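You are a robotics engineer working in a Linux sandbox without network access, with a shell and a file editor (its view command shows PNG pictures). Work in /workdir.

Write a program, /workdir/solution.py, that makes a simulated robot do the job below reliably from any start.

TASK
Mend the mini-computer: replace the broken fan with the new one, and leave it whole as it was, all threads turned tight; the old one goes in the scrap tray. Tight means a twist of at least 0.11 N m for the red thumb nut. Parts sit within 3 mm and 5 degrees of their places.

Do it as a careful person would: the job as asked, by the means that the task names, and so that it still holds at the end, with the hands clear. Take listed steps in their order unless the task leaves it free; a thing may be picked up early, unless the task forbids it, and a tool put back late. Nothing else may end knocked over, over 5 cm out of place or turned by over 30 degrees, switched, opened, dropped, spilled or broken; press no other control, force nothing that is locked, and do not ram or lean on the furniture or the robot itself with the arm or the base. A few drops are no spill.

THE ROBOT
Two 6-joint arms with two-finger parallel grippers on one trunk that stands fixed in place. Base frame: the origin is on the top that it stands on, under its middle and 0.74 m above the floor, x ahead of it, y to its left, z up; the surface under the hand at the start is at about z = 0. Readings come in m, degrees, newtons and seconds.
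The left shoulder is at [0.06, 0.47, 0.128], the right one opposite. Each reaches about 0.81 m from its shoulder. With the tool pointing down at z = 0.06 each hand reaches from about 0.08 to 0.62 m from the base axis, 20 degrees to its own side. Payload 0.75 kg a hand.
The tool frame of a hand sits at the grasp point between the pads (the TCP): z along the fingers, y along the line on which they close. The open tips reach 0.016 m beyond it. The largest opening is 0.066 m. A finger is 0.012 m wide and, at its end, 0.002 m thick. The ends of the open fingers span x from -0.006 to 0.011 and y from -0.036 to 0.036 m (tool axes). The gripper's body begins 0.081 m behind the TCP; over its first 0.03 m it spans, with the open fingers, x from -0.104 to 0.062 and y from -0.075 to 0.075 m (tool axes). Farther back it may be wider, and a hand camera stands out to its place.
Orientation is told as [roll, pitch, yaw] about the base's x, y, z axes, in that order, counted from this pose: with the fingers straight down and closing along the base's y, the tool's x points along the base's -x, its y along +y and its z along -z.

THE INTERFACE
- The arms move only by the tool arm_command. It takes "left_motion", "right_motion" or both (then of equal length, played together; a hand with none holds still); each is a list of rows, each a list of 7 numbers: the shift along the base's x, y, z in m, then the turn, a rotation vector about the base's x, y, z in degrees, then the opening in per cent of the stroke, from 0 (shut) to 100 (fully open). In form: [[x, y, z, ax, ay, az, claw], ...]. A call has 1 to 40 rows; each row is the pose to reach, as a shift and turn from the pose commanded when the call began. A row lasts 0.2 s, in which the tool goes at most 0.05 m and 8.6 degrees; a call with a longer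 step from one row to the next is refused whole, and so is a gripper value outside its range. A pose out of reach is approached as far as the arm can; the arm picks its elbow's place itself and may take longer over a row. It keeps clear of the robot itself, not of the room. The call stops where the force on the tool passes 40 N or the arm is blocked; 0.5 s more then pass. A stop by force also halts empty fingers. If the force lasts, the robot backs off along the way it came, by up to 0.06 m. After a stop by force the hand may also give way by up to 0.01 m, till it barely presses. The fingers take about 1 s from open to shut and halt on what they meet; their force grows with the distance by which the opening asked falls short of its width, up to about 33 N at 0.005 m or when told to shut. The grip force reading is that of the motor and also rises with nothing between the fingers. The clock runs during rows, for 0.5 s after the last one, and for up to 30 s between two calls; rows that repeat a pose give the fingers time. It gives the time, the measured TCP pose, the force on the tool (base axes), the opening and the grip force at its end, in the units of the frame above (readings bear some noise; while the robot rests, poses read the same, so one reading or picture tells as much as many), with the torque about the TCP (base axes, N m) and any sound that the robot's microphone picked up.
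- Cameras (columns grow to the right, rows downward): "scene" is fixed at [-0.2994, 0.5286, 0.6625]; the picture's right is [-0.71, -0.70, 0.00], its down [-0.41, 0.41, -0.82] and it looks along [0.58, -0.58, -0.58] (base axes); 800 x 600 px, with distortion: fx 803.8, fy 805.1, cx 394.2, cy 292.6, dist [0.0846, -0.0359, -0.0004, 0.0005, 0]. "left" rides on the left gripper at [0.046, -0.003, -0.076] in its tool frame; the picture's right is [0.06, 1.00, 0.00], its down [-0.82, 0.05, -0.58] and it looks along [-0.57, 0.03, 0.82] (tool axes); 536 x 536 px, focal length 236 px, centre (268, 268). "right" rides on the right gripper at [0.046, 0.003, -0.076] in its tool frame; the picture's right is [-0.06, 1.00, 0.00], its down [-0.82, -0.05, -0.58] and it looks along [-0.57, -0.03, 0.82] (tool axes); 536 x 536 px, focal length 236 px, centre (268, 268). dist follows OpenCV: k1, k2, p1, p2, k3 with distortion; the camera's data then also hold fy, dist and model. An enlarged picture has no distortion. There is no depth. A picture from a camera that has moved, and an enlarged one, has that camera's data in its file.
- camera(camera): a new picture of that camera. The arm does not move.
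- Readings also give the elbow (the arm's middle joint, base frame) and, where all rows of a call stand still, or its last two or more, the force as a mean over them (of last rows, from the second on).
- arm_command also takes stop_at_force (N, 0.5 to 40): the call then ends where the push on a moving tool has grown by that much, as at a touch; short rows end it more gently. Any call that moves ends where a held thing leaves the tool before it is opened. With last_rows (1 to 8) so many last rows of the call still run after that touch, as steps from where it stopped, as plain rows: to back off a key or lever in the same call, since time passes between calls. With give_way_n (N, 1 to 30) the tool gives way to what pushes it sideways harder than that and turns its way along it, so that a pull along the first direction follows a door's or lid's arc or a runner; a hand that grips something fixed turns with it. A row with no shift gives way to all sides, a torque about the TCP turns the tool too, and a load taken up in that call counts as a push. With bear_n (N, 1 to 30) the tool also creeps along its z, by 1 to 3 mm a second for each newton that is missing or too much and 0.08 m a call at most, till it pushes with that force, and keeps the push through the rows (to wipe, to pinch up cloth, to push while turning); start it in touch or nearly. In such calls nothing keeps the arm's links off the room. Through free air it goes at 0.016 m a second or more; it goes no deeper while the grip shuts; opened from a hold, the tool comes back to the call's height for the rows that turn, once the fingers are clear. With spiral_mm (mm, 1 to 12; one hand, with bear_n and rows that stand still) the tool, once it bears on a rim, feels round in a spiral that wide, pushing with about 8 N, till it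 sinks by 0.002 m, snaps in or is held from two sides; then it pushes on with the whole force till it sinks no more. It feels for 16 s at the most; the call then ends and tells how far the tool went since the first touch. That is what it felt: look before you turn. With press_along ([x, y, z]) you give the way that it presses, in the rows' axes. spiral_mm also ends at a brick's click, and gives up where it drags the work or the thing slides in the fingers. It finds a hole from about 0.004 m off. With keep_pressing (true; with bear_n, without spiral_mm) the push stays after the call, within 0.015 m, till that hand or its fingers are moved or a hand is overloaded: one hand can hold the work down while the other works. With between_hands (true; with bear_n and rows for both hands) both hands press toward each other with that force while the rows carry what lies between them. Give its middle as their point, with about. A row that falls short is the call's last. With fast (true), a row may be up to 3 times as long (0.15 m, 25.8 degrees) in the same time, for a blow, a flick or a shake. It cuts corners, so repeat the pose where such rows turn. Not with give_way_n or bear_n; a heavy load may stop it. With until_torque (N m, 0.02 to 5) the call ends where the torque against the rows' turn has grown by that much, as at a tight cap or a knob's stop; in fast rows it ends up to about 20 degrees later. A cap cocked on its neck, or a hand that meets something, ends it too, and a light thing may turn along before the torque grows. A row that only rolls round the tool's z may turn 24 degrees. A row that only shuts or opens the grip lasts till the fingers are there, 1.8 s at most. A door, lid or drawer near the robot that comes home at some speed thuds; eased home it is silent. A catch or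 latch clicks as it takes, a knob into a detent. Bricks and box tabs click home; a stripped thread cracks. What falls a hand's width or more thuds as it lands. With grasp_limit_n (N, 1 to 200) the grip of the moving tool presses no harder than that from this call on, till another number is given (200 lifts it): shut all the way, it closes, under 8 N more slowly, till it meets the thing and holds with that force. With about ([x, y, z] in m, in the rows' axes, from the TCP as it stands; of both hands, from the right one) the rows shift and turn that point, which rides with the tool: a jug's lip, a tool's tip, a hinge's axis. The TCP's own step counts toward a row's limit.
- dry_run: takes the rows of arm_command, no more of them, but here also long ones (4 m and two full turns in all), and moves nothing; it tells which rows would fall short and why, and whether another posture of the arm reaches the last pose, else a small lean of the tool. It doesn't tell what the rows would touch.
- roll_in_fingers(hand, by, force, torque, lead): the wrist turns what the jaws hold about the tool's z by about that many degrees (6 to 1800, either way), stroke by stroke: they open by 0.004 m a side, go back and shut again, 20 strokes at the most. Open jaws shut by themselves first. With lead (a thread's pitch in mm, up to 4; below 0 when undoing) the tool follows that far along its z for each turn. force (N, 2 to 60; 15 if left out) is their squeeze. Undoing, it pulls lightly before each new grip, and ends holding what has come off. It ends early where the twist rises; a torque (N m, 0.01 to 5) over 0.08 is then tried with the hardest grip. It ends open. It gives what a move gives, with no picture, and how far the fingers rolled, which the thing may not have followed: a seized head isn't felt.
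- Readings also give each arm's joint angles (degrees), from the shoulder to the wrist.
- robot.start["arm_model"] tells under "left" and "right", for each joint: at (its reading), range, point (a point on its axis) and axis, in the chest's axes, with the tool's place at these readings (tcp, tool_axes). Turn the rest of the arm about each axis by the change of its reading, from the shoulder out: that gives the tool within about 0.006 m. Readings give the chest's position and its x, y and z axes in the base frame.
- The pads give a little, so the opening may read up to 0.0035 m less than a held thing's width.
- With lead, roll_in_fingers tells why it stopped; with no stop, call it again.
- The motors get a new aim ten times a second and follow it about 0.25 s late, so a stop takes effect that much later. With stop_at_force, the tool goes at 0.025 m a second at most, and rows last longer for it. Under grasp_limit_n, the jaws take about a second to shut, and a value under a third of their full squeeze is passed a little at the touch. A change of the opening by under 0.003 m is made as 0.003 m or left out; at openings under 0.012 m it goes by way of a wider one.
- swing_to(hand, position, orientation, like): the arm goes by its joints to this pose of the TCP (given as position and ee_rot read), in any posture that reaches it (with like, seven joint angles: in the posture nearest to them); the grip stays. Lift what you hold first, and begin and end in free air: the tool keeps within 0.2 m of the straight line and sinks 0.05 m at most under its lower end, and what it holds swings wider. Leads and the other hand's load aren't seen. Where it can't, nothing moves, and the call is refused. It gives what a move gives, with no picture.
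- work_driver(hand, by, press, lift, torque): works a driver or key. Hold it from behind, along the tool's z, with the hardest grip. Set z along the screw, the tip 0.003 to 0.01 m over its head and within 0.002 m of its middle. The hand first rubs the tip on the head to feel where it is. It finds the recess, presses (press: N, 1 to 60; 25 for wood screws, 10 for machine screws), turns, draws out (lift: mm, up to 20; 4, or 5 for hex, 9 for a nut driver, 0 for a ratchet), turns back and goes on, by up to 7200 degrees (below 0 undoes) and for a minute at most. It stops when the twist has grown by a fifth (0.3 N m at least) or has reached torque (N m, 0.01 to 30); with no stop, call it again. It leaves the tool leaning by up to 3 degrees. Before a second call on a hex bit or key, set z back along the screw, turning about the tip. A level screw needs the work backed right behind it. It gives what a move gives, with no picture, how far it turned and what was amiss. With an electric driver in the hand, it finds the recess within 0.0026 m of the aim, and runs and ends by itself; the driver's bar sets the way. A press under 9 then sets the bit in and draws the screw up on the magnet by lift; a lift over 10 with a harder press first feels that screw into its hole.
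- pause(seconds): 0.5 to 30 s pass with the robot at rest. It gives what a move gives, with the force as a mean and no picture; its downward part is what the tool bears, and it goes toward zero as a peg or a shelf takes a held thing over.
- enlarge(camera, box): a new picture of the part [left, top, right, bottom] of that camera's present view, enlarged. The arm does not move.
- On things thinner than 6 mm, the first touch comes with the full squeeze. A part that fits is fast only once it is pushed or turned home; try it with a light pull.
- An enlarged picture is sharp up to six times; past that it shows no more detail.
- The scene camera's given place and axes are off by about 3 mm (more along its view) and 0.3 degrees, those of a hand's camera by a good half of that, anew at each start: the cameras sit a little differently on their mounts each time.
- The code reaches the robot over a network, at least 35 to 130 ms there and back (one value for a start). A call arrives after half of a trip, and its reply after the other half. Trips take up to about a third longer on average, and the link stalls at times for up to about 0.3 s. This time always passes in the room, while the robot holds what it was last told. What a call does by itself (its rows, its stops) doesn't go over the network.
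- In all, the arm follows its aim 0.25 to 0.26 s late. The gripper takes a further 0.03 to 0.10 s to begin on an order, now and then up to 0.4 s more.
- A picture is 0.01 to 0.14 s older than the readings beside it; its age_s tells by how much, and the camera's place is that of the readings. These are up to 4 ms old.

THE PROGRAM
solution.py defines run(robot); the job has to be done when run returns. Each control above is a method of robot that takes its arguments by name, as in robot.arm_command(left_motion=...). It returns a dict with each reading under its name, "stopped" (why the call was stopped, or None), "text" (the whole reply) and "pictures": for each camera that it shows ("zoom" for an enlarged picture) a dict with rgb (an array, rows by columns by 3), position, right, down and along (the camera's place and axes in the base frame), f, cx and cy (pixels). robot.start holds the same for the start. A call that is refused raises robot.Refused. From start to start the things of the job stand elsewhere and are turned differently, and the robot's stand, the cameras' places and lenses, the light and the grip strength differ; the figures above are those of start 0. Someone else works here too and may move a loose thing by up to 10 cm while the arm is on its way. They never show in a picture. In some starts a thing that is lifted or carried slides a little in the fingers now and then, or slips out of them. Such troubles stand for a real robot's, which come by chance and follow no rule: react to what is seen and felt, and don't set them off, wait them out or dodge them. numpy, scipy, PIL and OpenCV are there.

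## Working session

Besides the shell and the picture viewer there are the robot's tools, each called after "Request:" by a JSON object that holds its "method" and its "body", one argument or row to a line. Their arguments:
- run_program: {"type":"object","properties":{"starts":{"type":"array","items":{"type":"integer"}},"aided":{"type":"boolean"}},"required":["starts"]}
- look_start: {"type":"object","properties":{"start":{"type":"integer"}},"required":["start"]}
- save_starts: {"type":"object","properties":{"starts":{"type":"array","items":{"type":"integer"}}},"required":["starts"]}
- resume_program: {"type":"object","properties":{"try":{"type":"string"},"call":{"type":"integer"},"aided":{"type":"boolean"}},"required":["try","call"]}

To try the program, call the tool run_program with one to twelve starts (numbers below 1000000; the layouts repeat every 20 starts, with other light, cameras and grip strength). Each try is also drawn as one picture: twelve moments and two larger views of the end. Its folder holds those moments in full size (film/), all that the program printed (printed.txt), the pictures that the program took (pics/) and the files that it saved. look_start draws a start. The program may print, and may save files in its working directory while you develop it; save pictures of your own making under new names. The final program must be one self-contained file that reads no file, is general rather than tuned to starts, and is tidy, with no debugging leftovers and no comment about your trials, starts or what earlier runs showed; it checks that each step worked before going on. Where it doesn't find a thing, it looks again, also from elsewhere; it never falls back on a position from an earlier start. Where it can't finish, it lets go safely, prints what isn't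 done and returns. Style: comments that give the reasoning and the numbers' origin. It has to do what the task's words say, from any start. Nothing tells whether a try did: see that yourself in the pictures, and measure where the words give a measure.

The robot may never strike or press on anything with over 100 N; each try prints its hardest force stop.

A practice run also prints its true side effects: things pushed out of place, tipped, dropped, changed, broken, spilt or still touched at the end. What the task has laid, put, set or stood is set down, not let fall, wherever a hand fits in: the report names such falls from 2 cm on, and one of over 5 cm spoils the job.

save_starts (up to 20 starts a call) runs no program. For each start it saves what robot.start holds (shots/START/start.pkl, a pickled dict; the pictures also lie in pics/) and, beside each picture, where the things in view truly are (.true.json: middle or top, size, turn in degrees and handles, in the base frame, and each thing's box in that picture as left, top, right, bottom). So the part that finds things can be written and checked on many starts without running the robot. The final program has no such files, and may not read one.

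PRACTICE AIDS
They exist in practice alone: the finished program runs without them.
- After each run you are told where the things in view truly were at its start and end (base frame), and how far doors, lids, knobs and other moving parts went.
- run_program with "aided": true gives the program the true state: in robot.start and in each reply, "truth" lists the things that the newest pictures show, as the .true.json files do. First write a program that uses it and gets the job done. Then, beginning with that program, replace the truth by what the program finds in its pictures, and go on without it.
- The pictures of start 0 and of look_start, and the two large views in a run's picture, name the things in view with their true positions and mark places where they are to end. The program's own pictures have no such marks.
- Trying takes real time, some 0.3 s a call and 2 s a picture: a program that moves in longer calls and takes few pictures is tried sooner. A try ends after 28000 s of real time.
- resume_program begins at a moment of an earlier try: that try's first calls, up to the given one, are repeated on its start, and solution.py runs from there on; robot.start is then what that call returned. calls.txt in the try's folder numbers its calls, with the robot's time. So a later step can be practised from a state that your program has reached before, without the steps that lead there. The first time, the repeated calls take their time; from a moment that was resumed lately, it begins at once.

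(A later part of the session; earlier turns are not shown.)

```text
truly, at the end (base frame, m): mini-computer middle [0.398, 0.147, 0.027], turned -82.0 degrees; air duct middle [0.398, 0.147, 0.041], turned -82.0 degrees; computer lid middle [0.399, 0.148, 0.051], turned -82.0 degrees; new fan middle [0.398, 0.147, 0.03], turned -172.0 degrees; red thumb nut middle [0.333, 0.197, 0.052], turned 155.0 degrees; red thumb nut middle [0.464, 0.098, 0.052], turned -50.0 degrees; broken fan middle [0.287, -0.104, 0.01], turned -59.0 degrees; scrap tray top [0.286, -0.105, 0.004], turned 31.0 degrees; hard drive middle [0.355, -0.366, 0.058], turned -90.0 degrees; hard drive middle [0.355, -0.322, 0.058], turned -90.0 degrees; controller card middle [0.261, -0.3, 0.037], turned -90.0 degrees; hard drive middle [0.355, -0.278, 0.058], turned -90.0 degrees; drive comb middle [0.25, -0.475, 0.008], turned -90.0 degrees; server frame middle [0.38, -0.505, 0.068], turned -90.0 degrees; dust screen middle [0.455, -0.347, 0.056], turned -90.0 degrees; hard drive middle [0.355, -0.234, 0.058], turned -90.0 degrees
DROP thumb nut at [330. 204.  66.] n145
While taking off the first nut: the thumb nut slipped out of the fingers. n146
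NOTED thumb nut c[326. 205.  57.] tilt 1 on case askew False | true [([326, 200, 57], -67.0, 0), ([457, 102, 52], -82.0, 0)] n163
While taking off the first nut: the left arm was stopped (stopped in row 7 (left hand): the held thing left the tool; the commanded pose is now the measured one). n182
While taking off the first nut: the left arm was stopped (stopped in row 7 (left hand): the held thing left the tool; the commanded pose is now the measured one). n205
DROP thumb nut at [343.  85.  80.] n382
While taking off the second nut: the thumb nut slipped out of the fingers. n383
NOTED thumb nut c[341.  87.  54.] tilt 1 on None askew True | true [([248, 167, 7], 4.0, 0), ([340, 83, 52], -66.0, 0)] n400
DROP broken fan at [136.   3.  27.] n558
While scrapping the broken fan: the broken fan slipped out of the fingers. n559
NOTED broken fan c[151.   2.   7.] tilt 1 on None askew False | true [([144, -1, 6], -81.0, 0)] n577
DROP new fan at [386. 139.  63.] n632
While fitting the new fan: the new fan slipped out of the fingers. n633
NOTED new fan c[388. 140.  35.] tilt 0 on None askew True | true [([384, 137, 34], -167.0, 0)] n649
The fan is replaced.
real 2818 s, fits 1134 s

start 448: the program ran to its end; ended at 1814 s after 1127 calls; force stops 0; side effects: none; picture: runs/038_start448/film.png
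truly, at the start (base frame, m): mini-computer middle [0.206, 0.099, 0.027], turned -94.0 degrees; air duct middle [0.206, 0.099, 0.041], turned -94.0 degrees; computer lid middle [0.206, 0.099, 0.051], turned -94.0 degrees; new fan middle [0.167, -0.115, 0.006], turned 160.0 degrees; red thumb nut middle [0.152, 0.16, 0.052], turned -94.0 degrees; red thumb nut middle [0.26, 0.037, 0.052], turned -94.0 degrees; broken fan middle [0.206, 0.099, 0.03], turned -94.0 degrees; scrap tray top [0.29, -0.205, 0.004], turned -23.0 degrees; scrap tray middle [0.29, -0.205, 0.013], turned -23.0 degrees; repair leaflet middle [0.568, -0.074, 0.133], turned -83.0 degrees; hard drive middle [0.305, -0.384, 0.058], turned -90.0 degrees; server fan middle [0.405, -0.403, 0.048], turned -90.0 degrees; hard drive middle [0.305, -0.428, 0.058], turned -90.0 degrees
truly, at the end (base frame, m): mini-computer middle [0.204, 0.105, 0.027], turned -94.0 degrees; air duct middle [0.204, 0.105, 0.041], turned -94.0 degrees; computer lid middle [0.205, 0.105, 0.051], turned -94.0 degrees; new fan middle [0.204, 0.105, 0.03], turned -4.0 degrees; red thumb nut middle [0.151, 0.168, 0.052], turned 48.0 degrees; red thumb nut middle [0.257, 0.043, 0.052], turned 124.0 degrees; broken fan middle [0.29, -0.205, 0.01], turned 158.0 degrees; scrap tray top [0.29, -0.205, 0.004], turned -23.0 degrees; hard drive middle [0.305, -0.428, 0.058], turned -90.0 degrees; hard drive middle [0.305, -0.384, 0.058], turned -90.0 degrees; hard drive middle [0.305, -0.472, 0.058], turned -90.0 degrees; hard drive middle [0.305, -0.516, 0.058], turned -90.0 degrees; controller card middle [0.211, -0.45, 0.037], turned -90.0 degrees; server fan middle [0.405, -0.403, 0.048], turned -90.0 degrees; dust screen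 middle [0.405, -0.497, 0.056], turned -90.0 degrees; drive holder middle [0.318, -0.45, 0.012], turned -90.0 degrees
DROP broken fan at [221.  40.  71.] n381
While scrapping the broken fan: the broken fan slipped out of the fingers. n382
NOTED broken fan c[232.  78.  35.] tilt 180 on None askew True | true [([229, 79, 34], 94.0, 180)] n395
NOTED broken fan c[ 352. -101.   26.] tilt 89 on None askew True | true [([356, -104, 25], -103.0, 90)] n450
While scrapping the broken fan: the scrap tray isn't where it was. n474
NOTED broken fan c[351. -83.   4.] tilt 1 on None askew False | true [([345, -97, 6], 174.0, 0)] n497
DROP broken fan at [ 291. -195.   30.] n525
While scrapping the broken fan: the broken fan slipped out of the fingers. n526
NOTED broken fan c[ 290. -195.    9.] tilt 1 on scrap tray askew False | true [([290, -205, 10], 158.0, 0)] n544
DROP new fan at [ 167. -118.   48.] n573
While fitting the new fan: the new fan slipped out of the fingers. n574
NOTED new fan c[ 164. -106.    3.] tilt 1 on None askew False | true [([168, -121, 6], 162.0, 0)] n591
DROP lid at [336. 289.  30.] n707
While fitting the lid: the lid slipped out of the fingers. n708
NOTED lid c[332. 286.   6.] tilt 1 on None askew False | true [([336, 290, 9], -96.0, 0)] n724
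The fan is replaced.
real 3600 s, fits 1655 s

start 449: the program ran to its end; ended at 1496 s after 1096 calls; force stops 0; side effects: none; picture: runs/038_start449/film.png
truly, at the start (base frame, m): mini-computer middle [0.304, 0.112, 0.027], turned -128.0 degrees; air duct middle [0.304, 0.112, 0.041], turned -128.0 degrees; computer lid middle [0.304, 0.112, 0.051], turned -128.0 degrees; new fan middle [0.423, -0.15, 0.006], turned -113.0 degrees; red thumb nut middle [0.294, 0.194, 0.052], turned -128.0 degrees; red thumb nut middle [0.314, 0.031, 0.052], turned -128.0 degrees; broken fan middle [0.304, 0.112, 0.03], turned -128.0 degrees; scrap tray top [0.244, -0.204, 0.004], turned 94.0 degrees; scrap tray middle [0.244, -0.204, 0.013], turned 94.0 degrees; hard drive middle [0.355, -0.334, 0.058], turned -90.0 degrees; repair leaflet middle [0.633, -0.075, 0.133], turned -89.0 degrees; hard drive middle [0.355, -0.378, 0.058], turned -90.0 degrees; server fan middle [0.455, -0.353, 0.048], turned -90.0 degrees; controller card middle [0.261, -0.4, 0.037], turned -90.0 degrees; hard drive middle [0.355, -0.422, 0.058], turned -90.0 degrees
truly, at the end (base frame, m): mini-computer middle [0.297, 0.117, 0.027], turned -129.0 degrees; air duct middle [0.297, 0.117, 0.041], turned -129.0 degrees; computer lid middle [0.298, 0.117, 0.051], turned -129.0 degrees; new fan middle [0.297, 0.117, 0.03], turned -129.0 degrees; red thumb nut middle [0.289, 0.199, 0.052], turned -41.0 degrees; red thumb nut middle [0.306, 0.036, 0.052], turned -178.0 degrees; broken fan middle [0.244, -0.203, 0.01], turned 94.0 degrees; scrap tray top [0.245, -0.204, 0.004], turned 94.0 degrees; hard drive middle [0.355, -0.422, 0.058], turned -90.0 degrees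; hard drive middle [0.355, -0.466, 0.058], turned -90.0 degrees; hard drive middle [0.355, -0.378, 0.058], turned -90.0 degrees; controller card middle [0.261, -0.4, 0.037], turned -90.0 degrees; hard drive middle [0.355, -0.334, 0.058], turned -90.0 degrees; dust screen middle [0.455, -0.447, 0.056], turned -90.0 degrees; drive holder middle [0.367, -0.4, 0.012], turned -90.0 degrees; server fan middle [0.455, -0.353, 0.048], turned -90.0 degrees
DROP thumb nut at [283. 204.  75.] n147
While taking off the first nut: the thumb nut slipped out of the fingers. n148
NOTED thumb nut c[284. 206.  54.] tilt 2 on None askew True | true [([284, 201, 52], -140.0, 0), ([315, 32, 52], -127.0, 0)] n168
DROP thumb nut at [311.  37.  63.] n319
While taking off the second nut: the thumb nut slipped out of the fingers. n320
NOTED thumb nut c[313.  35.  60.] tilt 0 on None askew True | true [([215, 246, 7], -150.0, 0), ([310, 32, 57], -106.0, 0)] n337
DROP lid at [299. 119.  66.] n396
While taking off the lid: the lid slipped out of the fingers. n397
NOTED lid c[296. 122.  62.] tilt 6 on None askew True | true [([297, 116, 61], -130.0, 6)] n413
DROP broken fan at [300. 120.  35.] n500
While scrapping the broken fan: the broken fan slipped out of the fingers. n501
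NOTED broken fan c[300. 121.  32.] tilt 0 on case askew False | true [([301, 114, 31], -129.0, 0)] n517
The fan is replaced.
real 2535 s, fits 963 s

start 450: the program ran to its end; ended at 2032 s after 1289 calls; force stops 0; side effects: none; picture: runs/038_start450/film.png
truly, at the start (base frame, m): mini-computer middle [0.264, 0.093, 0.027], turned -174.0 degrees; air duct middle [0.264, 0.093, 0.041], turned -174.0 degrees; computer lid middle [0.264, 0.093, 0.051], turned -174.0 degrees; new fan middle [0.17, -0.137, 0.006], turned -142.0 degrees; red thumb nut middle [0.316, 0.156, 0.052], turned -174.0 degrees; red thumb nut middle [0.212, 0.029, 0.052], turned -174.0 degrees; broken fan middle [0.264, 0.093, 0.03], turned -174.0 degrees; scrap tray top [0.363, -0.058, 0.004], turned -84.0 degrees; scrap tray middle [0.363, -0.058, 0.013], turned -84.0 degrees; hard drive middle [0.355, -0.234, 0.058], turned -90.0 degrees; hard drive middle [0.355, -0.278, 0.058], turned -90.0 degrees; server fan middle [0.455, -0.253, 0.048], turned -90.0 degrees; hard drive middle [0.355, -0.322, 0.058], turned -90.0 degrees; controller card middle [0.261, -0.3, 0.037], turned -90.0 degrees; drive holder middle [0.368, -0.3, 0.012], turned -90.0 degrees; hard drive middle [0.355, -0.366, 0.058], turned -90.0 degrees
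truly, at the end (base frame, m): mini-computer middle [0.262, 0.1, 0.027], turned -177.0 degrees; air duct middle [0.263, 0.1, 0.041], turned -177.0 degrees; computer lid middle [0.263, 0.1, 0.051], turned -177.0 degrees; new fan middle [0.262, 0.1, 0.03], turned -87.0 degrees; red thumb nut middle [0.318, 0.16, 0.052], turned -27.0 degrees; red thumb nut middle [0.207, 0.039, 0.052], turned 24.0 degrees; broken fan middle [0.363, -0.056, 0.01], turned 96.0 degrees; scrap tray top [0.363, -0.058, 0.004], turned -84.0 degrees; hard drive middle [0.355, -0.366, 0.058], turned -90.0 degrees; hard drive middle [0.355, -0.322, 0.058], turned -90.0 degrees; controller card middle [0.261, -0.3, 0.037], turned -90.0 degrees; hard drive middle [0.355, -0.278, 0.058], turned -90.0 degrees; drive comb middle [0.25, -0.475, 0.008], turned -90.0 degrees; server frame middle [0.38, -0.505, 0.068], turned -90.0 degrees; dust screen middle [0.455, -0.347, 0.056], turned -90.0 degrees; hard drive middle [0.355, -0.234, 0.058], turned -90.0 degrees
DROP thumb nut at [321. 160.  72.] n140
While taking off the first nut: the thumb nut slipped out of the fingers. n141
NOTED thumb nut c[321. 160.  55.] tilt 0 on case askew False | true [([316, 157, 57], -177.0, 0), ([213, 30, 52], -174.0, 0)] n161
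While taking off the first nut: the left arm was stopped (stopped in row 7 (left hand): the held thing left the tool; the commanded pose is now the measured one). n182
DROP lid at [293. 249.  81.] n440
While taking off the lid: the lid slipped out of the fingers. n441
NOTED lid c[292. 268.  11.] tilt 4 on None askew False | true [([288, 244, 9], -176.0, 0)] n464
DROP new fan at [155. -60.   7.] n589
While fitting the new fan: the new fan slipped out of the fingers. n590
NOTED new fan c[162. -68.   6.] tilt 0 on None askew False | true [([160, -69, 6], -93.0, 0)] n607
DROP air duct at [204. 119.  82.] n668
While fitting the air duct: the air duct slipped out of the fingers. n669
NOTED air duct c[224. 121.  38.] tilt 45 on None askew True | true [([215, 117, 37], -177.0, 46)] n696
The fan is replaced.
real 3766 s, fits 1459 s

start 379: the program ran to its end; ended at 1428 s after 585 calls; force stops 0; side effects: none; picture: runs/038_start379/film.png
truly, at the start (base frame, m): mini-computer middle [0.438, 0.241, 0.027], turned -101.0 degrees; air duct middle [0.438, 0.241, 0.041], turned -101.0 degrees; computer lid middle [0.438, 0.241, 0.051], turned -101.0 degrees; new fan middle [0.16, 0.01, 0.006], turned -52.0 degrees; red thumb nut middle [0.392, 0.31, 0.052], turned -101.0 degrees; red thumb nut middle [0.483, 0.173, 0.052], turned -101.0 degrees; broken fan middle [0.438, 0.241, 0.03], turned -101.0 degrees; scrap tray top [0.304, -0.064, 0.004], turned 77.0 degrees; scrap tray middle [0.304, -0.064, 0.013], turned 77.0 degrees; hard drive middle [0.355, -0.184, 0.058], turned -90.0 degrees; hard drive middle [0.355, -0.228, 0.058], turned -90.0 degrees; controller card middle [0.261, -0.25, 0.037], turned -90.0 degrees; server fan middle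 [0.455, -0.203, 0.048], turned -90.0 degrees; hard drive middle [0.355, -0.272, 0.058], turned -90.0 degrees; drive holder middle [0.368, -0.25, 0.012], turned -90.0 degrees; hard drive middle [0.355, -0.316, 0.058], turned -90.0 degrees
truly, at the end (base frame, m): mini-computer middle [0.436, 0.242, 0.027], turned -100.0 degrees; air duct middle [0.436, 0.242, 0.041], turned -100.0 degrees; computer lid middle [0.436, 0.242, 0.051], turned -100.0 degrees; new fan middle [0.16, 0.01, 0.006], turned -52.0 degrees; red thumb nut middle [0.322, 0.359, 0.007], turned 172.0 degrees; red thumb nut middle [0.534, 0.118, 0.009], turned -60.0 degrees; broken fan middle [0.436, 0.242, 0.03], turned -100.0 degrees; scrap tray top [0.304, -0.064, 0.004], turned 77.0 degrees; hard drive middle [0.355, -0.316, 0.058], turned -90.0 degrees; server frame middle [0.38, -0.455, 0.068], turned -90.0 degrees; drive comb middle [0.25, -0.425, 0.008], turned -90.0 degrees; hard drive middle [0.355, -0.272, 0.058], turned -90.0 degrees; controller card middle [0.261, -0.25, 0.037], turned -90.0 degrees; hard drive middle [0.355, -0.228, 0.058], turned -90.0 degrees; dust screen middle [0.455, -0.297, 0.056], turned -90.0 degrees; drive holder middle [0.368, -0.25, 0.012], turned -90.0 degrees
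0, 0), ([534, 118, 9], -60.0, 90)] n397
While taking off the second nut: the thumb nut lies where no hand can take it. n402
NOTED thumb nut c[532. 125.  13.] tilt 90 on None askew True | true [([322, 359, 7], 172.0, 0), ([534, 118, 9], -60.0, 90)] n413
While taking off the second nut: the thumb nut lies where no hand can take it. n418
NOTED thumb nut c[532. 123.  13.] tilt 86 on None askew True | true [([322, 359, 7], 172.0, 0), ([534, 118, 9], -60.0, 90)] n430
While taking off the second nut: the thumb nut lies where no hand can take it. n436
NOTED thumb nut c[532. 123.  13.] tilt 89 on None askew True | true [([322, 359, 7], 172.0, 0), ([534, 118, 9], -60.0, 90)] n448
While taking off the second nut: the thumb nut lies where no hand can take it. n454
NOTED thumb nut c[533. 122.  11.] tilt 91 on None askew True | true [([322, 359, 7], 172.0, 0), ([534, 118, 9], -60.0, 90)] n466
While taking off the second nut: the thumb nut lies where no hand can take it. n472
NOTED thumb nut c[533. 124.  11.] tilt 87 on None askew True | true [([322, 359, 7], 172.0, 0), ([534, 118, 9], -60.0, 90)] n483
While taking off the second nut: the thumb nut lies where no hand can take it. n489
NOTED thumb nut c[531. 124.  11.] tilt 87 on None askew True | true [([322, 359, 7], 172.0, 0), ([534, 118, 9], -60.0, 90)] n502
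While taking off the second nut: the thumb nut lies where no hand can take it. n507
NOTED thumb nut c[532. 125.  12.] tilt 90 on None askew True | true [([322, 359, 7], 172.0, 0), ([534, 118, 9], -60.0, 90)] n520
While taking off the second nut: the thumb nut lies where no hand can take it. n525
NOTED thumb nut c[532. 125.  12.] tilt 91 on None askew True | true [([322, 359, 7], 172.0, 0), ([534, 118, 9], -60.0, 90)] n537
While taking off the second nut: the thumb nut lies where no hand can take it. n542
NOTED thumb nut c[533. 126.  11.] tilt 90 on None askew True | true [([322, 359, 7], 172.0, 0), ([534, 118, 9], -60.0, 90)] n559
While taking off the second nut: the thumb nut lies where no hand can take it. n565
NOTED thumb nut c[533. 122.  12.] tilt 92 on None askew True | true [([322, 359, 7], 172.0, 0), ([534, 118, 9], -60.0, 90)] n580
While taking off the second nut: the thumb nut lies where no hand can take it. n585
Not done: taking off the second nut, taking off the lid, taking off the air duct, scrapping the broken fan, fitting the new fan, fitting the air duct, fitting the lid, tightening the first nut, tightening the second nut.
real 3171 s, fits 1795 s
```

```bash
cd /workdir; export OMP_NUM_THREADS=1 OPENBLAS_NUM_THREADS=1; head -12 runs/038_start379/printed.txt; python3 dev/log.py 038_start379 255 335 | cut -c1-170 | grep -v "settle\|turn_" | head -90; cat src/50_bench.py
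```

```text
DROP thumb nut at [485. 177. 106.] n305
While taking off the second nut: the thumb nut slipped out of the fingers. n306
NOTED thumb nut c[533. 121.  11.] tilt 92 on None askew True | true [([322, 359, 7], 172.0, 0), ([534, 118, 9], -60.0, 90)] n323
While taking off the second nut: the thumb nut lies where no hand can take it. n329
NOTED thumb nut c[533. 122.  11.] tilt 92 on None askew True | true [([322, 359, 7], 172.0, 0), ([534, 118, 9], -60.0, 90)] n341
While taking off the second nut: the thumb nut lies where no hand can take it. n346
NOTED thumb nut c[533. 125.  11.] tilt 88 on None askew True | true [([322, 359, 7], 172.0, 0), ([534, 118, 9], -60.0, 90)] n358
While taking off the second nut: the thumb nut lies where no hand can take it. n364
NOTED thumb nut c[531. 123.  11.] tilt 86 on None askew True | true [([322, 359, 7], 172.0, 0), ([534, 118, 9], -60.0, 90)] n376
While taking off the second nut: the thumb nut lies where no hand can take it. n381
NOTED thumb nut c[531. 125.  11.] tilt 90 on None askew True | true [([322, 359, 7], 172.0, 0), ([534, 118, 9], -60.0, 90)] n397
While taking off the second nut: the thumb nut lies where no hand can take it. n402
   257 fit#401 n/remove/unscrew/centre_on NUT (483.2 178.3 48.6 y81.8 t0.0) d [-0.1, -0.2, -0.3, 0.0, 0.0, 0.0] m0.89 s1.00
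   264 fit#411 n/remove/unscrew/centre_on NUT (483.6 178.4 49.3 y81.8 t0.0) d [0.3, 0.1, 0.1, 0.0, -0.0, -0.0] m0.87 s1.00
   279 fit#437 n/remove/unscrew/centre_on NUT (483.3 178.6 49.3 y81.8 t0.0) d [-0.2, 0.1, -0.4, 0.0, -0.0, -0.0] m0.86 s1.00
   286 fit#447 n/remove/unscrew/centre_on NUT (483.5 178.7 49.6 y81.8 t0.0) d [0.1, 0.1, -0.4, 0.0, 0.0, 0.0] m0.85 s1.00
   293 fit#457 n/remove/unscrew/centre_on NUT (483.2 178.3 49.9 y81.8 t0.0) d [-0.2, -0.4, -0.1, 0.0, -0.0, 0.0] m0.86 s1.00
300 t358 unscrew/lift2/lift/drive3 l 3 (482.4 178.0 83.6 y-20.1 t5.1) F [2, -1, -3] Tz 0.03 w15.8   
301 t359 unscrew/lift2/lift/drive3 l 2 (482.2 178.4 94.4 y-20.3 t5.2) F [3, -1, -3] Tz 0.03 w15.8   
   302 fit#473 ft2/lift/view/inspect_load NUT (483.6 178.1 69.5 y82.0 t0.1) d [-0.3, 0.3, -0.4, 0.0, -0.2, -0.0] m0.78 s0.80
   302 fit#474 screw/lift2/lift/<genexpr> LID (433.4 244.2 40.1 y81.7 t0.1) d [-0.7, 0.3, -1.9, -0.1, 0.1, -0.1] m0.99 s0.40
   302 fit#475 screw/lift2/lift/<genexpr> LID (433.4 244.2 40.1 y81.7 t0.1) d [-0.7, 0.3, -13.9, -0.1, 0.1, -0.1] m0.99 s0.40
303 t362 unscrew/set_down/travel/drive3 l 2 (483.2 177.0 130.4 y-20.4 t5.2) F [2, -1, -3] Tz 0.01 w15.8   
304 t363 unscrew/set_down/travel/drive3 l 2 (483.0 176.6 131.1 y-20.4 t5.2) F [2, -1, -2] Tz 0.02 w25.7   
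305 t364 unscrew/set_down/travel/drive3 r pause (294.5 -423.3 252.3 y0.0 t1.0) F [0, 0, 0] Tz 0.01 w66.0   
   305 NOTE drop DROP thumb nut at [485. 177. 106.] n305
306 t365 set_down/travel/drive3/drive3 l 1 (482.9 176.1 150.3 y-20.4 t5.1) F [-4, 2, -2] Tz 0.02 w0.0   
   306 MISHAP _run/remove/unscrew/set_down/travel/drive3/drive3/__init__ ('the thumb nut slipped out of the fingers',)
307 t366 survey/go_home/travel/drive3 l 1 (482.0 176.1 159.5 y-20.4 t5.1) F [-6, 4, -2] Tz -0.01 w0.0   
308 t367 survey/go_home/travel/drive3 l 2 (452.8 195.9 196.1 y-20.5 t5.0) F [7, -5, 2] Tz 0.01 w0.0   
309 t370 survey/go_home/travel/drive3 l 10 (301.3 421.6 254.4 y-0.1 t1.1) F [3, -1, 2] Tz 0.01 w0.0   
313 t372 _s/survey/hunt/set_fingers l 1 (299.8 423.2 253.9 y-0.1 t1.0) F [3, -2, 1] Tz 0.02 w65.7   
314 t375 survey/hunt/travel/drive3 l 13 (382.9 111.8 180.8 y49.7 t0.8) F [-4, 5, -3] Tz -0.02 w65.7   
315 t376 survey/hunt/travel/drive3 l 2 (411.2 87.0 165.3 y50.1 t5.3) F [-7, 7, -3] Tz -0.01 w65.7   
   316 fit#498 _s/survey/hunt/level LID (433.8 248.1 41.0 y80.4 t0.1) d [-0.2, 4.1, -1.0, -0.0, -0.0, -1.4] m0.97 s0.70
   317 fit#500 _s/survey/hunt/ASKEW STANDING_NUT (530.6 124.0 3.0 y80.3 t1.8) d [46.1, -52.2, -27.0, -1.7, 1.0, 80.3] m0.65 s1.00
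   317 fit#501 _s/survey/hunt/ASKEW FLIPPED_NUT (530.5 124.7 20.0 y-67.0 t2.8) d [46.0, -51.5, -10.0, 136.1, 114.1, -2.4] m0.65 s1.00
   317 fit#502 _s/survey/hunt/ASKEW LYING_NUT (523.8 120.1 11.6 y122.1 t88.6) d [39.3, -56.1, -18.4, 51.9, 93.4, 91.2] m0.92 s1.00
   317 NOTE _s/survey/hunt/<genexpr> support STANDING_NUT_SHAPE tilt 0 [0.07]
   317 NOTE _s/survey/hunt/<genexpr> support STANDING_NUT_SHAPE tilt 2 [0.92]
   317 NOTE _s/survey/hunt/<genexpr> support FLIPPED_NUT_SHAPE tilt 177 [0.92]
   317 NOTE _s/survey/hunt/<genexpr> support LYING_NUT_SHAPE tilt 92 [1.31]
318 t392 survey/hunt/travel/drive3 l 2 (410.1 88.6 194.9 y50.1 t5.2) F [-7, 6, -4] Tz -0.01 w65.7   
319 t398 survey/hunt/travel/drive3 l 27 (546.4 248.6 186.7 y-111.4 t5.2) F [1, -1, 0] Tz 0.02 w65.7   
320 t399 survey/hunt/travel/drive3 l 3 (556.0 269.0 193.4 y-129.5 t5.3) F [-10, 4, -3] Tz 0.03 w65.7   
321 t400 survey/hunt/travel/drive3 l 2 (554.5 270.6 164.1 y-129.8 t5.2) F [13, -4, 3] Tz -0.01 w65.7   
   322 fit#515 _s/survey/hunt/level LID (436.6 245.7 40.9 y80.4 t0.3) d [2.8, -2.5, -1.1, 0.3, -0.1, -0.1] m0.93 s0.67
   323 fit#517 _s/survey/hunt/ASKEW STANDING_NUT (535.2 124.8 4.4 y88.3 t0.9) d [50.7, -51.4, -25.6, -0.9, -0.3, 88.3] m0.56 s1.00
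   323 fit#518 _s/survey/hunt/ASKEW FLIPPED_NUT (532.8 118.9 13.9 y-174.1 t1.0) d [48.3, -57.2, -16.1, -138.2, -115.2, -1.5] m0.57 s1.00
   323 fit#519 _s/survey/hunt/ASKEW LYING_NUT (527.4 118.2 9.7 y120.3 t89.1) d [42.9, -58.0, -20.3, 50.6, 90.7, 91.6] m0.87 s1.00
   323 NOTE _s/survey/hunt/<genexpr> support STANDING_NUT_SHAPE tilt 0 [0.07 0.  ]
   323 NOTE _s/survey/hunt/<genexpr> support STANDING_NUT_SHAPE tilt 2 [0.92 0.67]
   323 NOTE _s/survey/hunt/<genexpr> support FLIPPED_NUT_SHAPE tilt 177 [0.92 0.76]
   323 NOTE _s/survey/hunt/<genexpr> support LYING_NUT_SHAPE tilt 92 [1.31 1.26]
   323 NOTE _s/survey/hunt/<genexpr> support LYING_NUT_SHAPE tilt 90 [1.24 1.24]
   323 NOTE note NOTED thumb nut c[533. 121.  11.] tilt 92 on None askew True | true [([322, 359, 7], 172.0, 0), ([534, 118, 9], -60.0, 90)] n323
324 t421 survey/go_home/travel/drive3 l 1 (554.1 271.6 173.4 y-129.9 t5.2) F [-9, 4, -3] Tz 0.00 w65.7   
325 t422 survey/go_home/travel/drive3 l 4 (506.7 291.2 194.8 y-129.9 t5.2) F [9, -4, 2] Tz 0.01 w65.7   
326 t426 survey/go_home/travel/drive3 l 18 (296.7 422.1 256.5 y0.1 t1.3) F [3, 0, 2] Tz -0.01 w65.7   
   329 NOTE _run/remove/put_aside choose thumb nut sq0 -> 15.00 left (0.1 s)
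   329 MISHAP _run/remove/put_aside/__init__ ('the thumb nut lies where no hand can take it',)
333 t429 _s/survey/hunt/set_fingers l 1 (296.0 422.2 256.2 y0.2 t1.2) F [3, -1, 2] Tz -0.01 w65.7   
334 t434 survey/hunt/travel/drive3 l 19 (406.5 139.1 180.4 y99.8 t1.1) F [-5, 5, -2] Tz 0.01 w65.7   
335 t435 survey/hunt/travel/drive3 l 4 (445.7 97.8 161.4 y100.0 t5.1) F [-7, 7, -3] Tz -0.01 w65.7   


# ---------------------------------------------------------------- the things

class Missing(Mishap):
    """A thing isn't where it was thought to be."""

    def __init__(self, thing, what="isn't where it was"):
        super().__init__(f"the {thing.name} {what}")
        thing.lost = True


class Thing:
    """A thing that lies on the bench, or on another thing with which it then moves. It is askew
    when it lies at a slant or on something where it doesn't belong."""

    def __init__(self, name, shape):
        self.name, self.shape = name, shape
        # Till it is found, it counts as lying off the bench.
        self.lay(pose((2, 0, 0)))
        self.lost, self.was_seen, self.searches = True, False, 0

    @property
    def pose(self):
        return self.on.pose @ self.local if self.on else self.local

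    def lay(self, local, on=None, askew=False):
        self.local, self.on, self.askew = local, on, askew
        self.lost, self.was_seen = False, True

    def seen_at(self, T):
        if self.on:
            self.on.seen_at(T @ inv(self.local))
        else:
            self.lay(T)

    def relief(self, points, margin):
        """Its height at these points, or 0 beside it. It is taken as wider by margin."""
        T, blocks = self.pose, self.shape.blocks
        if self.askew:
            cloud = apply(T, self.shape.cloud)
            low, high = cloud.min(0), cloud.max(0)
            T, blocks = pose((low + high) / 2 * [1, 1, 0]), np.array([[0, 0, *(high - low)[:2] / 2, high[2]]])
        off = abs(apply(inv(T), points)[..., None, :2] - blocks[:, :2])
        return ((off < blocks[:, 2:4] + margin).all(-1) * (T[2, 3] + blocks[:, 4])).max(-1)


class Part(Thing):
    """A thing that is taken. Sizes are given in mm.

    shapes tell how it looks: the first when it lies level, the others when it has fallen.
    holds give the width between the pads, the finger tips' height and how far off its middle it can
    be taken; the last is for when it lies upside down. entry is how far over its seat it first
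    meets the case, and thread how far it is screwed down from that seat."""

    def __init__(self, name, shapes, holds, seat, entry, thread=0.0):
        self.shapes, self.holds = shapes, np.array(holds) * MM
        super().__init__(name, shapes[0])
        self.seat, self.entry, self.thread = pose(np.array(seat) * MM), entry * MM, thread
        # Whether it was found to be snapped in or screwed tight.
        self.fast = False
        # The tool poses in which it couldn't be taken since it was last in a hand.
        self.failures = []

    def lay(self, local, on=None, askew=False):
        super().lay(local, on, askew)
        self.flipped = tilt_of(local) > 120
        # A nut that stands upright looks the same wherever that is.
        self.shape = self.shapes[1 if askew and (self.shape.period or tilt_of(local) > 15) else 0]
        self.width, self.tips, self.play = self.holds[-1 if self.flipped else 0]

    @property
    def opening(self):
        """The fingers' opening on their way to it; there is less room round a fallen part."""
        return min(self.width + (12 if self.askew else 18) * MM, STROKE)

    def grounded(self, T):
        """The pose, turned as T, in which it touches the ground with its middle over the origin."""
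        body = apply(T, self.shape.body)
        return pose(-np.r_[body.mean(0)[:2], body[:, 2].min()]) @ T

    def grasp(self, yaw, lean=0, aside=0):
        """The tool's pose in the part's frame, leaning about the line on which the fingers close.
        The pads' middle is 2.5 mm from the TCP, but a nut that is turned has to sit on the roll axis.
        Leaning fingers stay higher, to clear the ground, and reach past a nut's widest place."""
        ahead = 2.5 * MM if self.shape.period or lean else 0.3 * MM
        sin = np.sin(np.radians(lean))
        past, rise = (0, 2.5 * MM) if self.shape.period else (3.5 * MM, 4 * MM)
        face = raised(UPSIDE_DOWN, self.shape.top) if self.flipped else np.eye(4)
        return (face @ flat(0, 0, self.tips + rise * abs(sin), yaw)
                @ pose((aside - past * sin, 0, 0), (0, lean, 0)) @ FINGERS_DOWN @ pose((-ahead, 0, -TIPS)))

    def grasps(self, square):
        """The grasps with their costs, the plainest first. The hand's camera looks along the
        fingers at 27 degrees, so it would lose sight of the part at a greater negative lean."""
        # With its corner toward the hand's camera, the lid leaves two sides of the case in view.
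        yaws = np.arange(0, 360, 90 if self.shape.period else 45) + 45 * (self.shape is LID_SHAPE)
        leans = [0] if square else [0, 15, -15, 30, -30, 42, 55, 70, 85]
        asides = {0} if square else {0, self.play, -self.play}
        return sorted(((abs(lean) / 45 + abs(aside) / 0.02, self.grasp(yaw, lean, aside))
                       for yaw in yaws for lean in leans for aside in asides), key=lambda pair: pair[0])


# ---------------------------------------------------------------- the bench, and getting about on it

# The bench top in front of the robot, as a grid of cells.
CELL = 5 * MM
CELLS = np.mgrid[-20:150, -125:126, 0:1][..., 0].transpose(1, 2, 0) * CELL
# An awkwardness that rules a pose out.
IMPOSSIBLE = 15
# With the TCP this high, the hand clears all that stands within its reach.
CRUISE = 0.19


def at_cells(grid, points):
    i = np.round((points[..., :2] - CELLS[0, 0, :2]) / CELL).astype(int)
    return grid[np.clip(i[..., 0], 0, grid.shape[0] - 1), np.clip(i[..., 1], 0, grid.shape[1] - 1)]


def depth_in(area):
    """How far each cell lies inside an area of cells; it is negative outside."""
    inside, outside = (cv2.distanceTransform(np.uint8(cells), cv2.DIST_L2, 5) for cells in (area, ~area))
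    return (inside - outside) * CELL


def cells_from(arm, offset=0):
    return norm(CELLS + offset - arm.shoulder[:3, 3], axis=-1)


class Bench:
    """Where the things are, where there is room, and how a hand gets from place to place."""

    def __init__(self, robot):
        self.link = Link(robot)
        self.arms = [Arm(self.link, side) for side in ("left", "right")]
        self.case, self.tray = Thing("case", CASE_SHAPE), Thing("scrap tray", TRAY_SHAPE)
        # The lid is taken by the round boss in its middle, and the duct by the ring on its square foot.
        self.lid = Part("lid", [LID_SHAPE] * 2, [(56, 6.5, 0)], (0, 0, 42), 11)
        self.duct = Part("air duct", [DUCT_SHAPE, FALLEN_DUCT_SHAPE], [(47.4, 8, 0), (55, 7, 12)], (0, 0, 32), 4)
        # The finger tips stay 7 mm up a fan, since its seat in the case has a rim.
        fan = [(50, 7, 12), (50, 5, 12)], (0, 0, 24), 3.5
        self.old_fan = Part("broken fan", OLD_FAN_SHAPES, *fan)
        self.new_fan = Part("new fan", NEW_FAN_SHAPES, *fan)
        # A nut's seat is where it rests loose on its thread's start.
        self.nuts = [Part("thumb nut", [NUT_SHAPE, *FALLEN_NUT_SHAPES], [(17.5, 2.5, 0)],
                          (*stud, 50), 3, THREAD) for stud in STUDS]
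        for part in (self.lid, self.duct, self.old_fan):
            part.lay(part.seat, self.case)
        for nut in self.nuts:
            nut.lay(raised(nut.seat, -THREAD), self.case)
        self.things = [self.case, self.tray, self.lid, self.duct, self.old_fan, self.new_fan, *self.nuts]
        # The cells that were bare at the last survey, and those that were ever seen bare.
        self.bare, self.ever_bare = np.zeros((2, *CELLS.shape[:2]), bool)
        # How deep each cell lies within what is neither bare nor part of the job.
        self.strange = np.ones(CELLS.shape[:2])

    def ground(self, points, margin, but=None):
        """The height of the known things at these points, without one and what lies on it."""
        loads = [arm.load for arm in self.arms]
        return np.max([thing.relief(points, margin) for thing in self.things
                       if thing not in loads and not (but and but in (thing, thing.on))], axis=0)

    def clutter(self, points):
        """The height that other things may have at these points. Only their footprint is known, so
        they are taken to rise steeply from 25 mm outside it to the height of a standing leaflet."""
        return np.clip(2.5 * (at_cells(self.strange, points) + 0.025), 0, 0.27)

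    def spare_room(self, thing, yaw):
        """For each cell, the room that would be left round a thing put there at this yaw."""
        own_place = (thing.relief(CELLS, 0.025) > 0) & (self.ground(CELLS, 0.025, thing) == 0)
        # The trunk stands at the origin, and a hand needs room beside it.
        free = (self.bare | own_place) & (self.ground(CELLS, 0, thing) == 0) & (norm(CELLS, axis=-1) > 0.085)
        under = np.mgrid[-1:1:5j, -1:1:5j, 0:1].reshape(3, -1).T * thing.shape.body.max(0)
        return at_cells(depth_in(free), CELLS[:, :, None] + apply(spun(yaw), under)).min(-1) - 0.012

    def spot(self, part, giver, taker):
        """A free place near a part, where giver can set it down and taker work on it, or None."""
        yaw, small = yaw_of(self.case.pose), part is not self.lid
        spare = self.spare_room(part, yaw)
        # The fingers stand out beyond a small part, by up to 28 mm.
        cost = (norm(CELLS - part.pose[:3, 3] * [1, 1, 0], axis=-1)
                - 3 * np.minimum(spare, 0.025 + 0.016 * small) - small * 20 * np.minimum(spare, 0.016))
        cost[spare <= 0] = np.inf
        # A hand that leans gets farther, but what is seated in the case has to be taken squarely.
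        for arm, farthest in ((giver, REACH + 0.07 * (not part.on)), (taker, REACH - 0.01)):
            reach = cells_from(arm)
            cost += 2 * np.maximum(reach - 0.48, 0) + 20 * np.maximum(reach - REACH + 0.028, 0)
            cost[(reach < 0.24) | (reach > farthest)] = np.inf
        if giver is taker is self.arms[0]:
            # What both arms reach stays free for handing things over.
            cost += 2 * np.maximum(REACH + part.shape.radius + 0.03 - cells_from(self.arms[1]), 0)
        return flat(*CELLS.reshape(-1, 3)[cost.argmin()], yaw) if cost.min() < np.inf else None

    def awkwardness(self, arm, T, part, limit=IMPOSSIBLE):
        """How much a tool pose, with the fingers open round a part, crowds the things about it and
        the arm's own limits. Up to about 1 it is comfortable; from limit on it isn't worked out."""
        fingers, hand = apply(T, finger_points(part.opening)), apply(T, HAND_POINTS)
        links = np.linspace(arm.shoulder[:3, 3], drawn_back(T, WRIST)[:3, 3], 25)
        # The arm has to keep clear of the trunk, which rises from the origin.
        cost = ((tilt_of(T @ FINGERS_DOWN) / 45) ** 2 + (max(arm.stretch(T) - 0.572, 0) / 0.015) ** 2
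                + max(0, *((self.clutter(at) - at[:, 2]).max() for at in (fingers, hand))) / 0.04
                + max(0.06 - norm(hand[:, :2], axis=1).min(), 0) / 0.01
                + max(0.065 - norm(links[:, :2], axis=1).min(), 0) / 0.002
                + 6 * any(norm(gap(T, bar) / np.repeat([0.06, 20], 3)) < 1 for bar in arm.barred))
        if cost < limit:
            cost += max((self.ground(hand, 0.02, part) - hand[:, 2]).max() + 0.01, 0) / 0.003
        for margin, weight in ((0, 3), (2 * MM, 1.5), (5 * MM, 0.5)):
            if cost < limit:
                depth = (self.ground(fingers, margin, part) - fingers[:, 2]).max()
                cost += weight * np.clip(depth / (4 * MM), 0, 1.5)
        q = arm.solve(T) if cost < limit else None
        if q is None or abs(q[5]) > ROLL - 5:
            return np.inf
        # A joint near the end of its use leaves no room to draw back, or swings far for a small move.
        strain = max(q[2] - 150, 0) / 4 + max(abs(q[3]) - 100, 0) / 15 + max(35 - q[4], 0) / 5
        # An upper arm that leans far back puts the elbow out beyond the bench, where there may be a wall.
        strain += max(-28 - q[1], 0) / 3
        return cost + 0.3 * (q[5] / ROLL) ** 2 + strain ** 2

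    def in_sight(self, arm, T, part):
        """Whether a hand's camera sees a part's middle past the other things on its way to T."""
        line = np.linspace(apply(part.pose, part.shape.body.mean(0)), (drawn_back(T, 0.03) @ arm.mount)[:3, 3], 25)
        return (self.ground(line[2:], 2 * MM, part) < line[2:, 2]).all()

    def safe_height(self, arm, T):
        """How high the TCP has to go to T, so that the hand and its load pass 14 mm over all."""
        points = [finger_points(arm.value("grip_width")), HAND_POINTS]
        points = np.vstack(points + ([apply(arm.grip, arm.load.shape.cloud)] if arm.load else []))
        height = 0.0
        for tool in arm.path(T):
            at = apply(tool, points)
            under = np.maximum(self.ground(at, 0.03), self.clutter(at))
            height = min(max(height, tool[2, 3] + (under - at[:, 2]).max() + 0.014), CRUISE)
        # The TCP dips on the way if a leaning hand swings through the upright.
        return height + max(0, *(height - tool[2, 3] for tool in arm.path(T, height)))

    def travel(self, arm, T):
        """Take the tool to T over the things on the way, but no higher than they call for."""
        here = arm.tool
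        if apart(here, T) > 0.015 or norm(gap(here, T)[3:]) > 10:
            low = self.safe_height(arm, T)
            if here[2, 3] < low:
                arm.go(raised(here, low - here[2, 3]))
            arm.get_in_step()
            if max(here[2, 3], T[2, 3]) > CRUISE + 0.02:
                # The long way from or to home is kept high from end to end.
                end = arm.within(here if T is arm.home else T, 0.48)
                arm.go(raised(end, CRUISE - end[2, 3]))
            arm.recall_error(T)
            if T[2, 3] < low:
                arm.go(raised(T, low - T[2, 3]))
        arm.go(T)

    def go_home(self, arm):
        if arm.joints[2] < 16 and arm.tool[2, 3] > 0.15:
            arm.bend_elbow()
        if norm(gap(arm.tool, arm.home)[:3]) > 0.03:
            self.travel(arm, arm.home)

    def clear_for(self, arm):
        """Only one arm works at a time; the other waits at home."""
        for other in self.arms:
            if other is not arm:
                self.go_home(other)

    def arm_for(self, *places):
        """The first arm that reaches all these places with its fingers straight down, or None."""
        for margin in (0.025, 0):
            for arm in self.arms:
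                if all(arm.reaches(T, margin) for T in places):
                    return arm
        return None

    def nearest_arm(self, T):
        return min(self.arms, key=lambda arm: apart(arm.shoulder, T))
```

View /workdir/runs/038_start379/film.png

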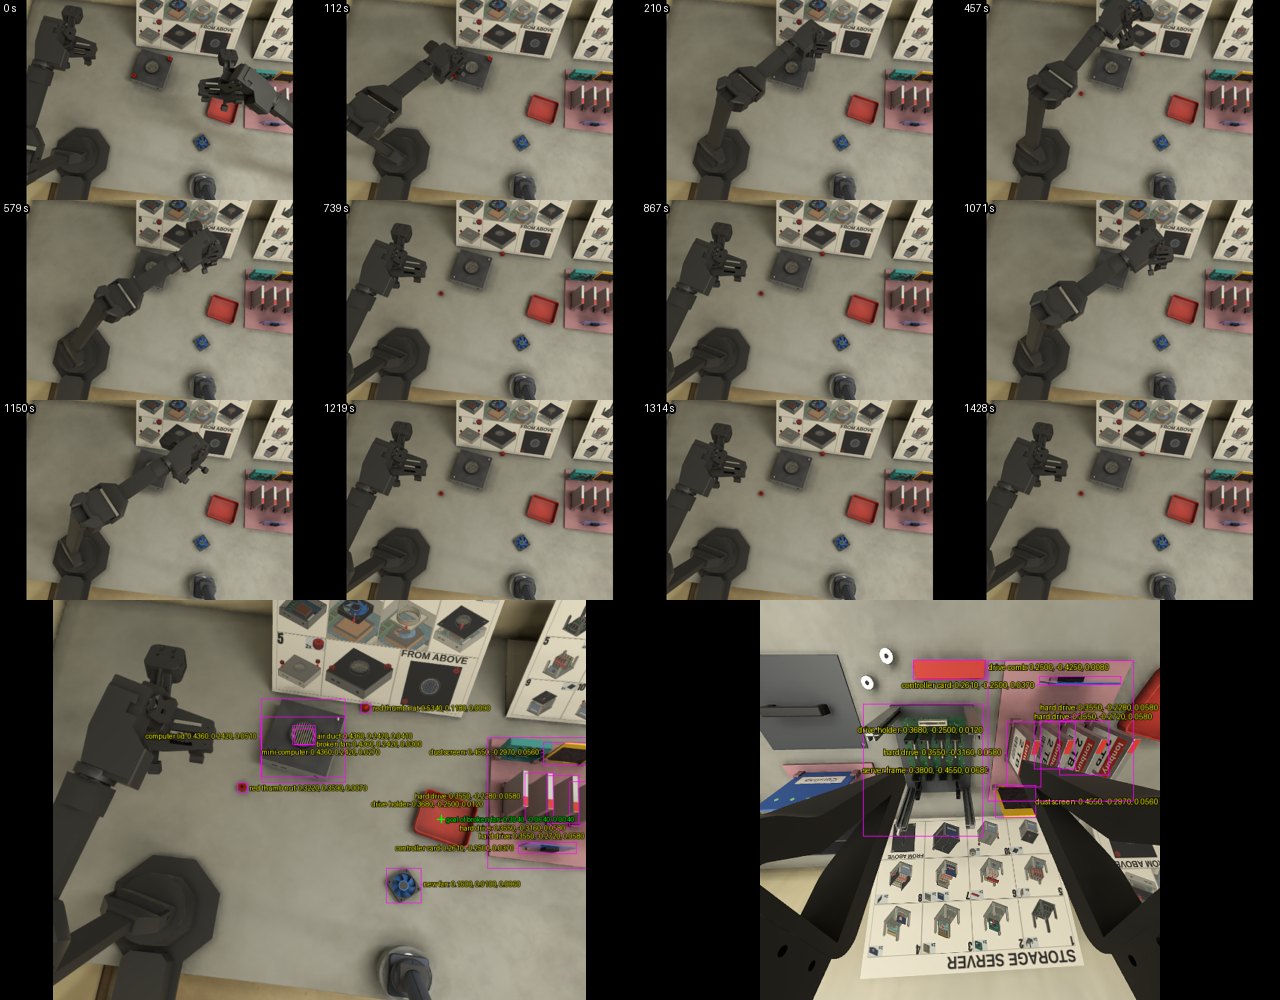

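```bash
cd /workdir; ls dev w/*.py; grep -l "class FakeRobot\|class Fake\|def restore\|def rebuild" dev/*.py w/*.py /tmp/*.py 2>/dev/null
```

```text
w/a.py
w/an14.py
w/an15.py
w/an15b.py
w/an16.py
w/armmask.py
w/ask.py
w/ask0.py
w/ask1.py
w/ask2.py
w/ask3.py
w/asks.py
w/b.py
w/bare.py
w/bare2.py
w/blue.py
w/c.py
w/cal1.py
w/cal2.py
w/cal3.py
w/cal4.py
w/cal5.py
w/case.py
w/casestat.py
w/casestat2.py
w/crops.py
w/d.py
w/dim.py
w/drv.py
w/e.py
w/fancal.py
w/fing.py
w/fing2.py
w/fing3.py
w/fl.py
w/fr.py
w/fr2.py
w/fr3.py
w/fr4.py
w/hist.py
w/hunts.py
w/ik.py
w/ik2.py
w/ik3.py
w/low.py
w/lowerf.py
w/map.py
w/maps.py
w/mis.py
w/mnt.py
w/mnt2.py
w/mnt3.py
w/nut.py
w/nutang.py
w/nutb.py
w/nutent.py
w/nuth.py
w/off1.py
w/reach.py
w/regress.py
w/regshow.py
w/relaxs.py
w/rolls.py
w/s0.py
w/sc.py
w/sc2.py
w/sc3.py
w/slide.py
w/slips.py
w/st.py
w/studs.py
w/studs2.py
w/studs3.py
w/studs4.py
w/t.py
w/t1.py
w/t2.py
w/tight.py
w/track.py
w/trav.py
w/v1.py
w/v2.py
w/v3.py
w/v4.py
w/v5.py
w/vt.py
w/x14.py
w/x15.py
w/x16.py

dev:
acc.py
alias.py
base0.py
bench.py
build.py
exp_drop.py
exp_elbow.py
exp_flip.py
exp_spiral.py
exp_tight.py
fit0.py
fits.py
hook.py
kin0.py
lib0.py
log.py
mont.py
refit.py
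sub.py
util.py
x0.py
w/off1.py
```

```bash
cd /workdir; cat w/off1.py; cat dev/bench.py; cat w/reach.py | head -40
```

```text
import sys,time;sys.path.insert(0,'dev')
from util import *
load_src(globals(),'70');G=globals()
st,rd,pics=pickle.load(open('runs/014_start5/home.pkl','rb'))
class Fake:
    start=st;Refused=ValueError
    def camera(s,camera): return pics[camera]
j=Repair(Fake());j.link.reading.update(rd);t=time.time();j.look_around();print(time.time()-t,[a.side for a in j.arms])
for x in j.things: print(x.name,x.pose[:3,3]*1e3,yaw_of(x.pose))
a=j.arms[0]
for p in(j.lid,j.duct,j.nuts[0]):
    t=time.time();s=j.spot(p,[a],p.pose);print(p.name,s[:3,3]*1e3,time.time()-t);t=time.time();g=j.best_grasp(a,p,j.turned(p,s));print(time.time()-t)
print(j.spot(j.new_fan,j.arms,j.new_fan.pose)[:3,3]*1e3);t=time.time();print(j.stroke_yaw(a,j.nuts[0]),time.time()-t)
print(a.chain.point,a.chain.tool[:3,3])
"""bench.py shape runs... [-k=trials] [-w=where] [-d=size]: refits from the logged and from perturbed guesses"""
import sys;sys.path.insert(0,'/workdir/dev')
from fits import *
import time
a=[x for x in sys.argv[1:] if x[0]!='-'];opt=dict(x[1:].split('=') for x in sys.argv[1:] if x[0]=='-');ims=[];rng=np.random.default_rng(0);S=G[a[0]+'_SHAPE'];on=[];N=0;bad=0
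runs=[d.split('/')[-1] for r in a[1:] for d in sorted(glob.glob(f'/workdir/runs/{r}*'))]
for run in runs:
    L=load(run);seen=set()
    for i,e in enumerate(L):
        if e['kind']=='fit' and e['shape']==a[0]+'_SHAPE' and opt.get('w','') in e['where'] and e['pic'] not in seen and 'find' not in e['where'] and e['match']<float(opt.get('m',9)):
            N+=1
            if N%int(opt.get('e',1)): continue
            seen.add(e['pic']);v,n=getview(run,L,e);t=time.time();f=locate(v,S,e['guess'],e['doubt']);t=time.time()-t
            fs=[locate(v,S,moved(f.pose,rng.normal(size=6).clip(-2,2)*e['doubt']),e['doubt']) for k in range(int(opt.get('k',3)))]
            b=max([f]+fs,key=Fit.worth);refine(v,S.edges,b.pose,.3e-3,e['doubt']);on.append(refine.last)
            err=[norm(gap(b.pose,x.pose)[:2])*1e3 for x in [f]+fs];bad+=sum(x>1.5 for x in err)
            if 'q' not in opt or max(err)>1.5 or f.match<S.sure+.1: print(run,'#%d'%i,short(e['where'])[-18:],'m%.2f->'%e['match'],' '.join('%.2f'%x.match for x in [f]+fs),'s%.2f'%b.shown,'err',np.round(err,1),'dz %.1f'%(gap(e['guess'],f.pose)[2]*1e3),'%.1fs'%t)
            if 'd' in opt:
                E=S.edges;im=draw(G,v,[(E,f.pose)],2);uv=v.crossing(E,f.pose)[1]*2;uv=np.clip(uv,0,1072);c=(uv.max(0)+uv.min(0))/2;h=int(max((uv.max(0)-uv.min(0)).max()*.6,60));im=cv2.getRectSubPix(im,(2*h,2*h),tuple(map(float,c)));im=cv2.resize(im,(int(opt['d']),)*2,interpolation=cv2.INTER_AREA);cv2.putText(im,f"{run[-3:]}#{i} m{f.match:.2f}",(4,14),0,.45,(0,255,255));ims.append(im)
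if ims: sheet(G,ims[:int(opt.get('n',20))],1500//int(opt['d']))
on=np.array(on);g=int(opt.get('g',8));r=on[:,0].sum(0),on[:,1].sum(0);print(len(on),'pictures, bad',bad,'by group',[int(100*r[0][k:k+g].sum()/max(r[1][k:k+g].sum(),1)) for k in range(0,len(r[0]),g)])
import sys;sys.path.insert(0,'dev')
from util import *
load_src(globals(),'30')
names=set()
TR={}
for s in range(20):
    th={}
    for f in glob.glob(f'shots/{s}/pics/*.true.json'):
        for t in json.load(open(f))['things']:
            if 'centre' in t: th.setdefault(t['name'],t)
    names|=set(th);TR[s]=th
    st=pickle.load(open(f'shots/{s}/start.pkl','rb'))
    S=[np.array(st['arm_model'][h]['point'][0][:2]) for h in('left','right')]
    d=lambda p:'%3d/%3d'%tuple(norm(np.array(p[:2])-x)*1e3 for x in S)
    g=lambda n:th[n]['centre'] if n in th else [np.nan]*3
    c=th['mini-computer'];W=flat(*c['centre'][:2],0,c['yaw'])
    n=apply(W,[[.058,.058,0],[-.058,-.058,0]])
    try: print(s,c['centre'][:2],int(c['yaw']),'C',d(c['centre']),'N',d(n[0]),d(n[1]),'nutx %.2f'%n[:,0].max(),'F',g('new fan')[:2],d(g('new fan')),'T',g('scrap tray')[:2],d(g('scrap tray')),'L',g('repair leaflet')[:2],'D',g('drive holder')[:2],S[0])
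    except Exception as e: print(s,'?',list(th))
print(names);pickle.dump(TR,open('w/truth.pkl','wb'))
```

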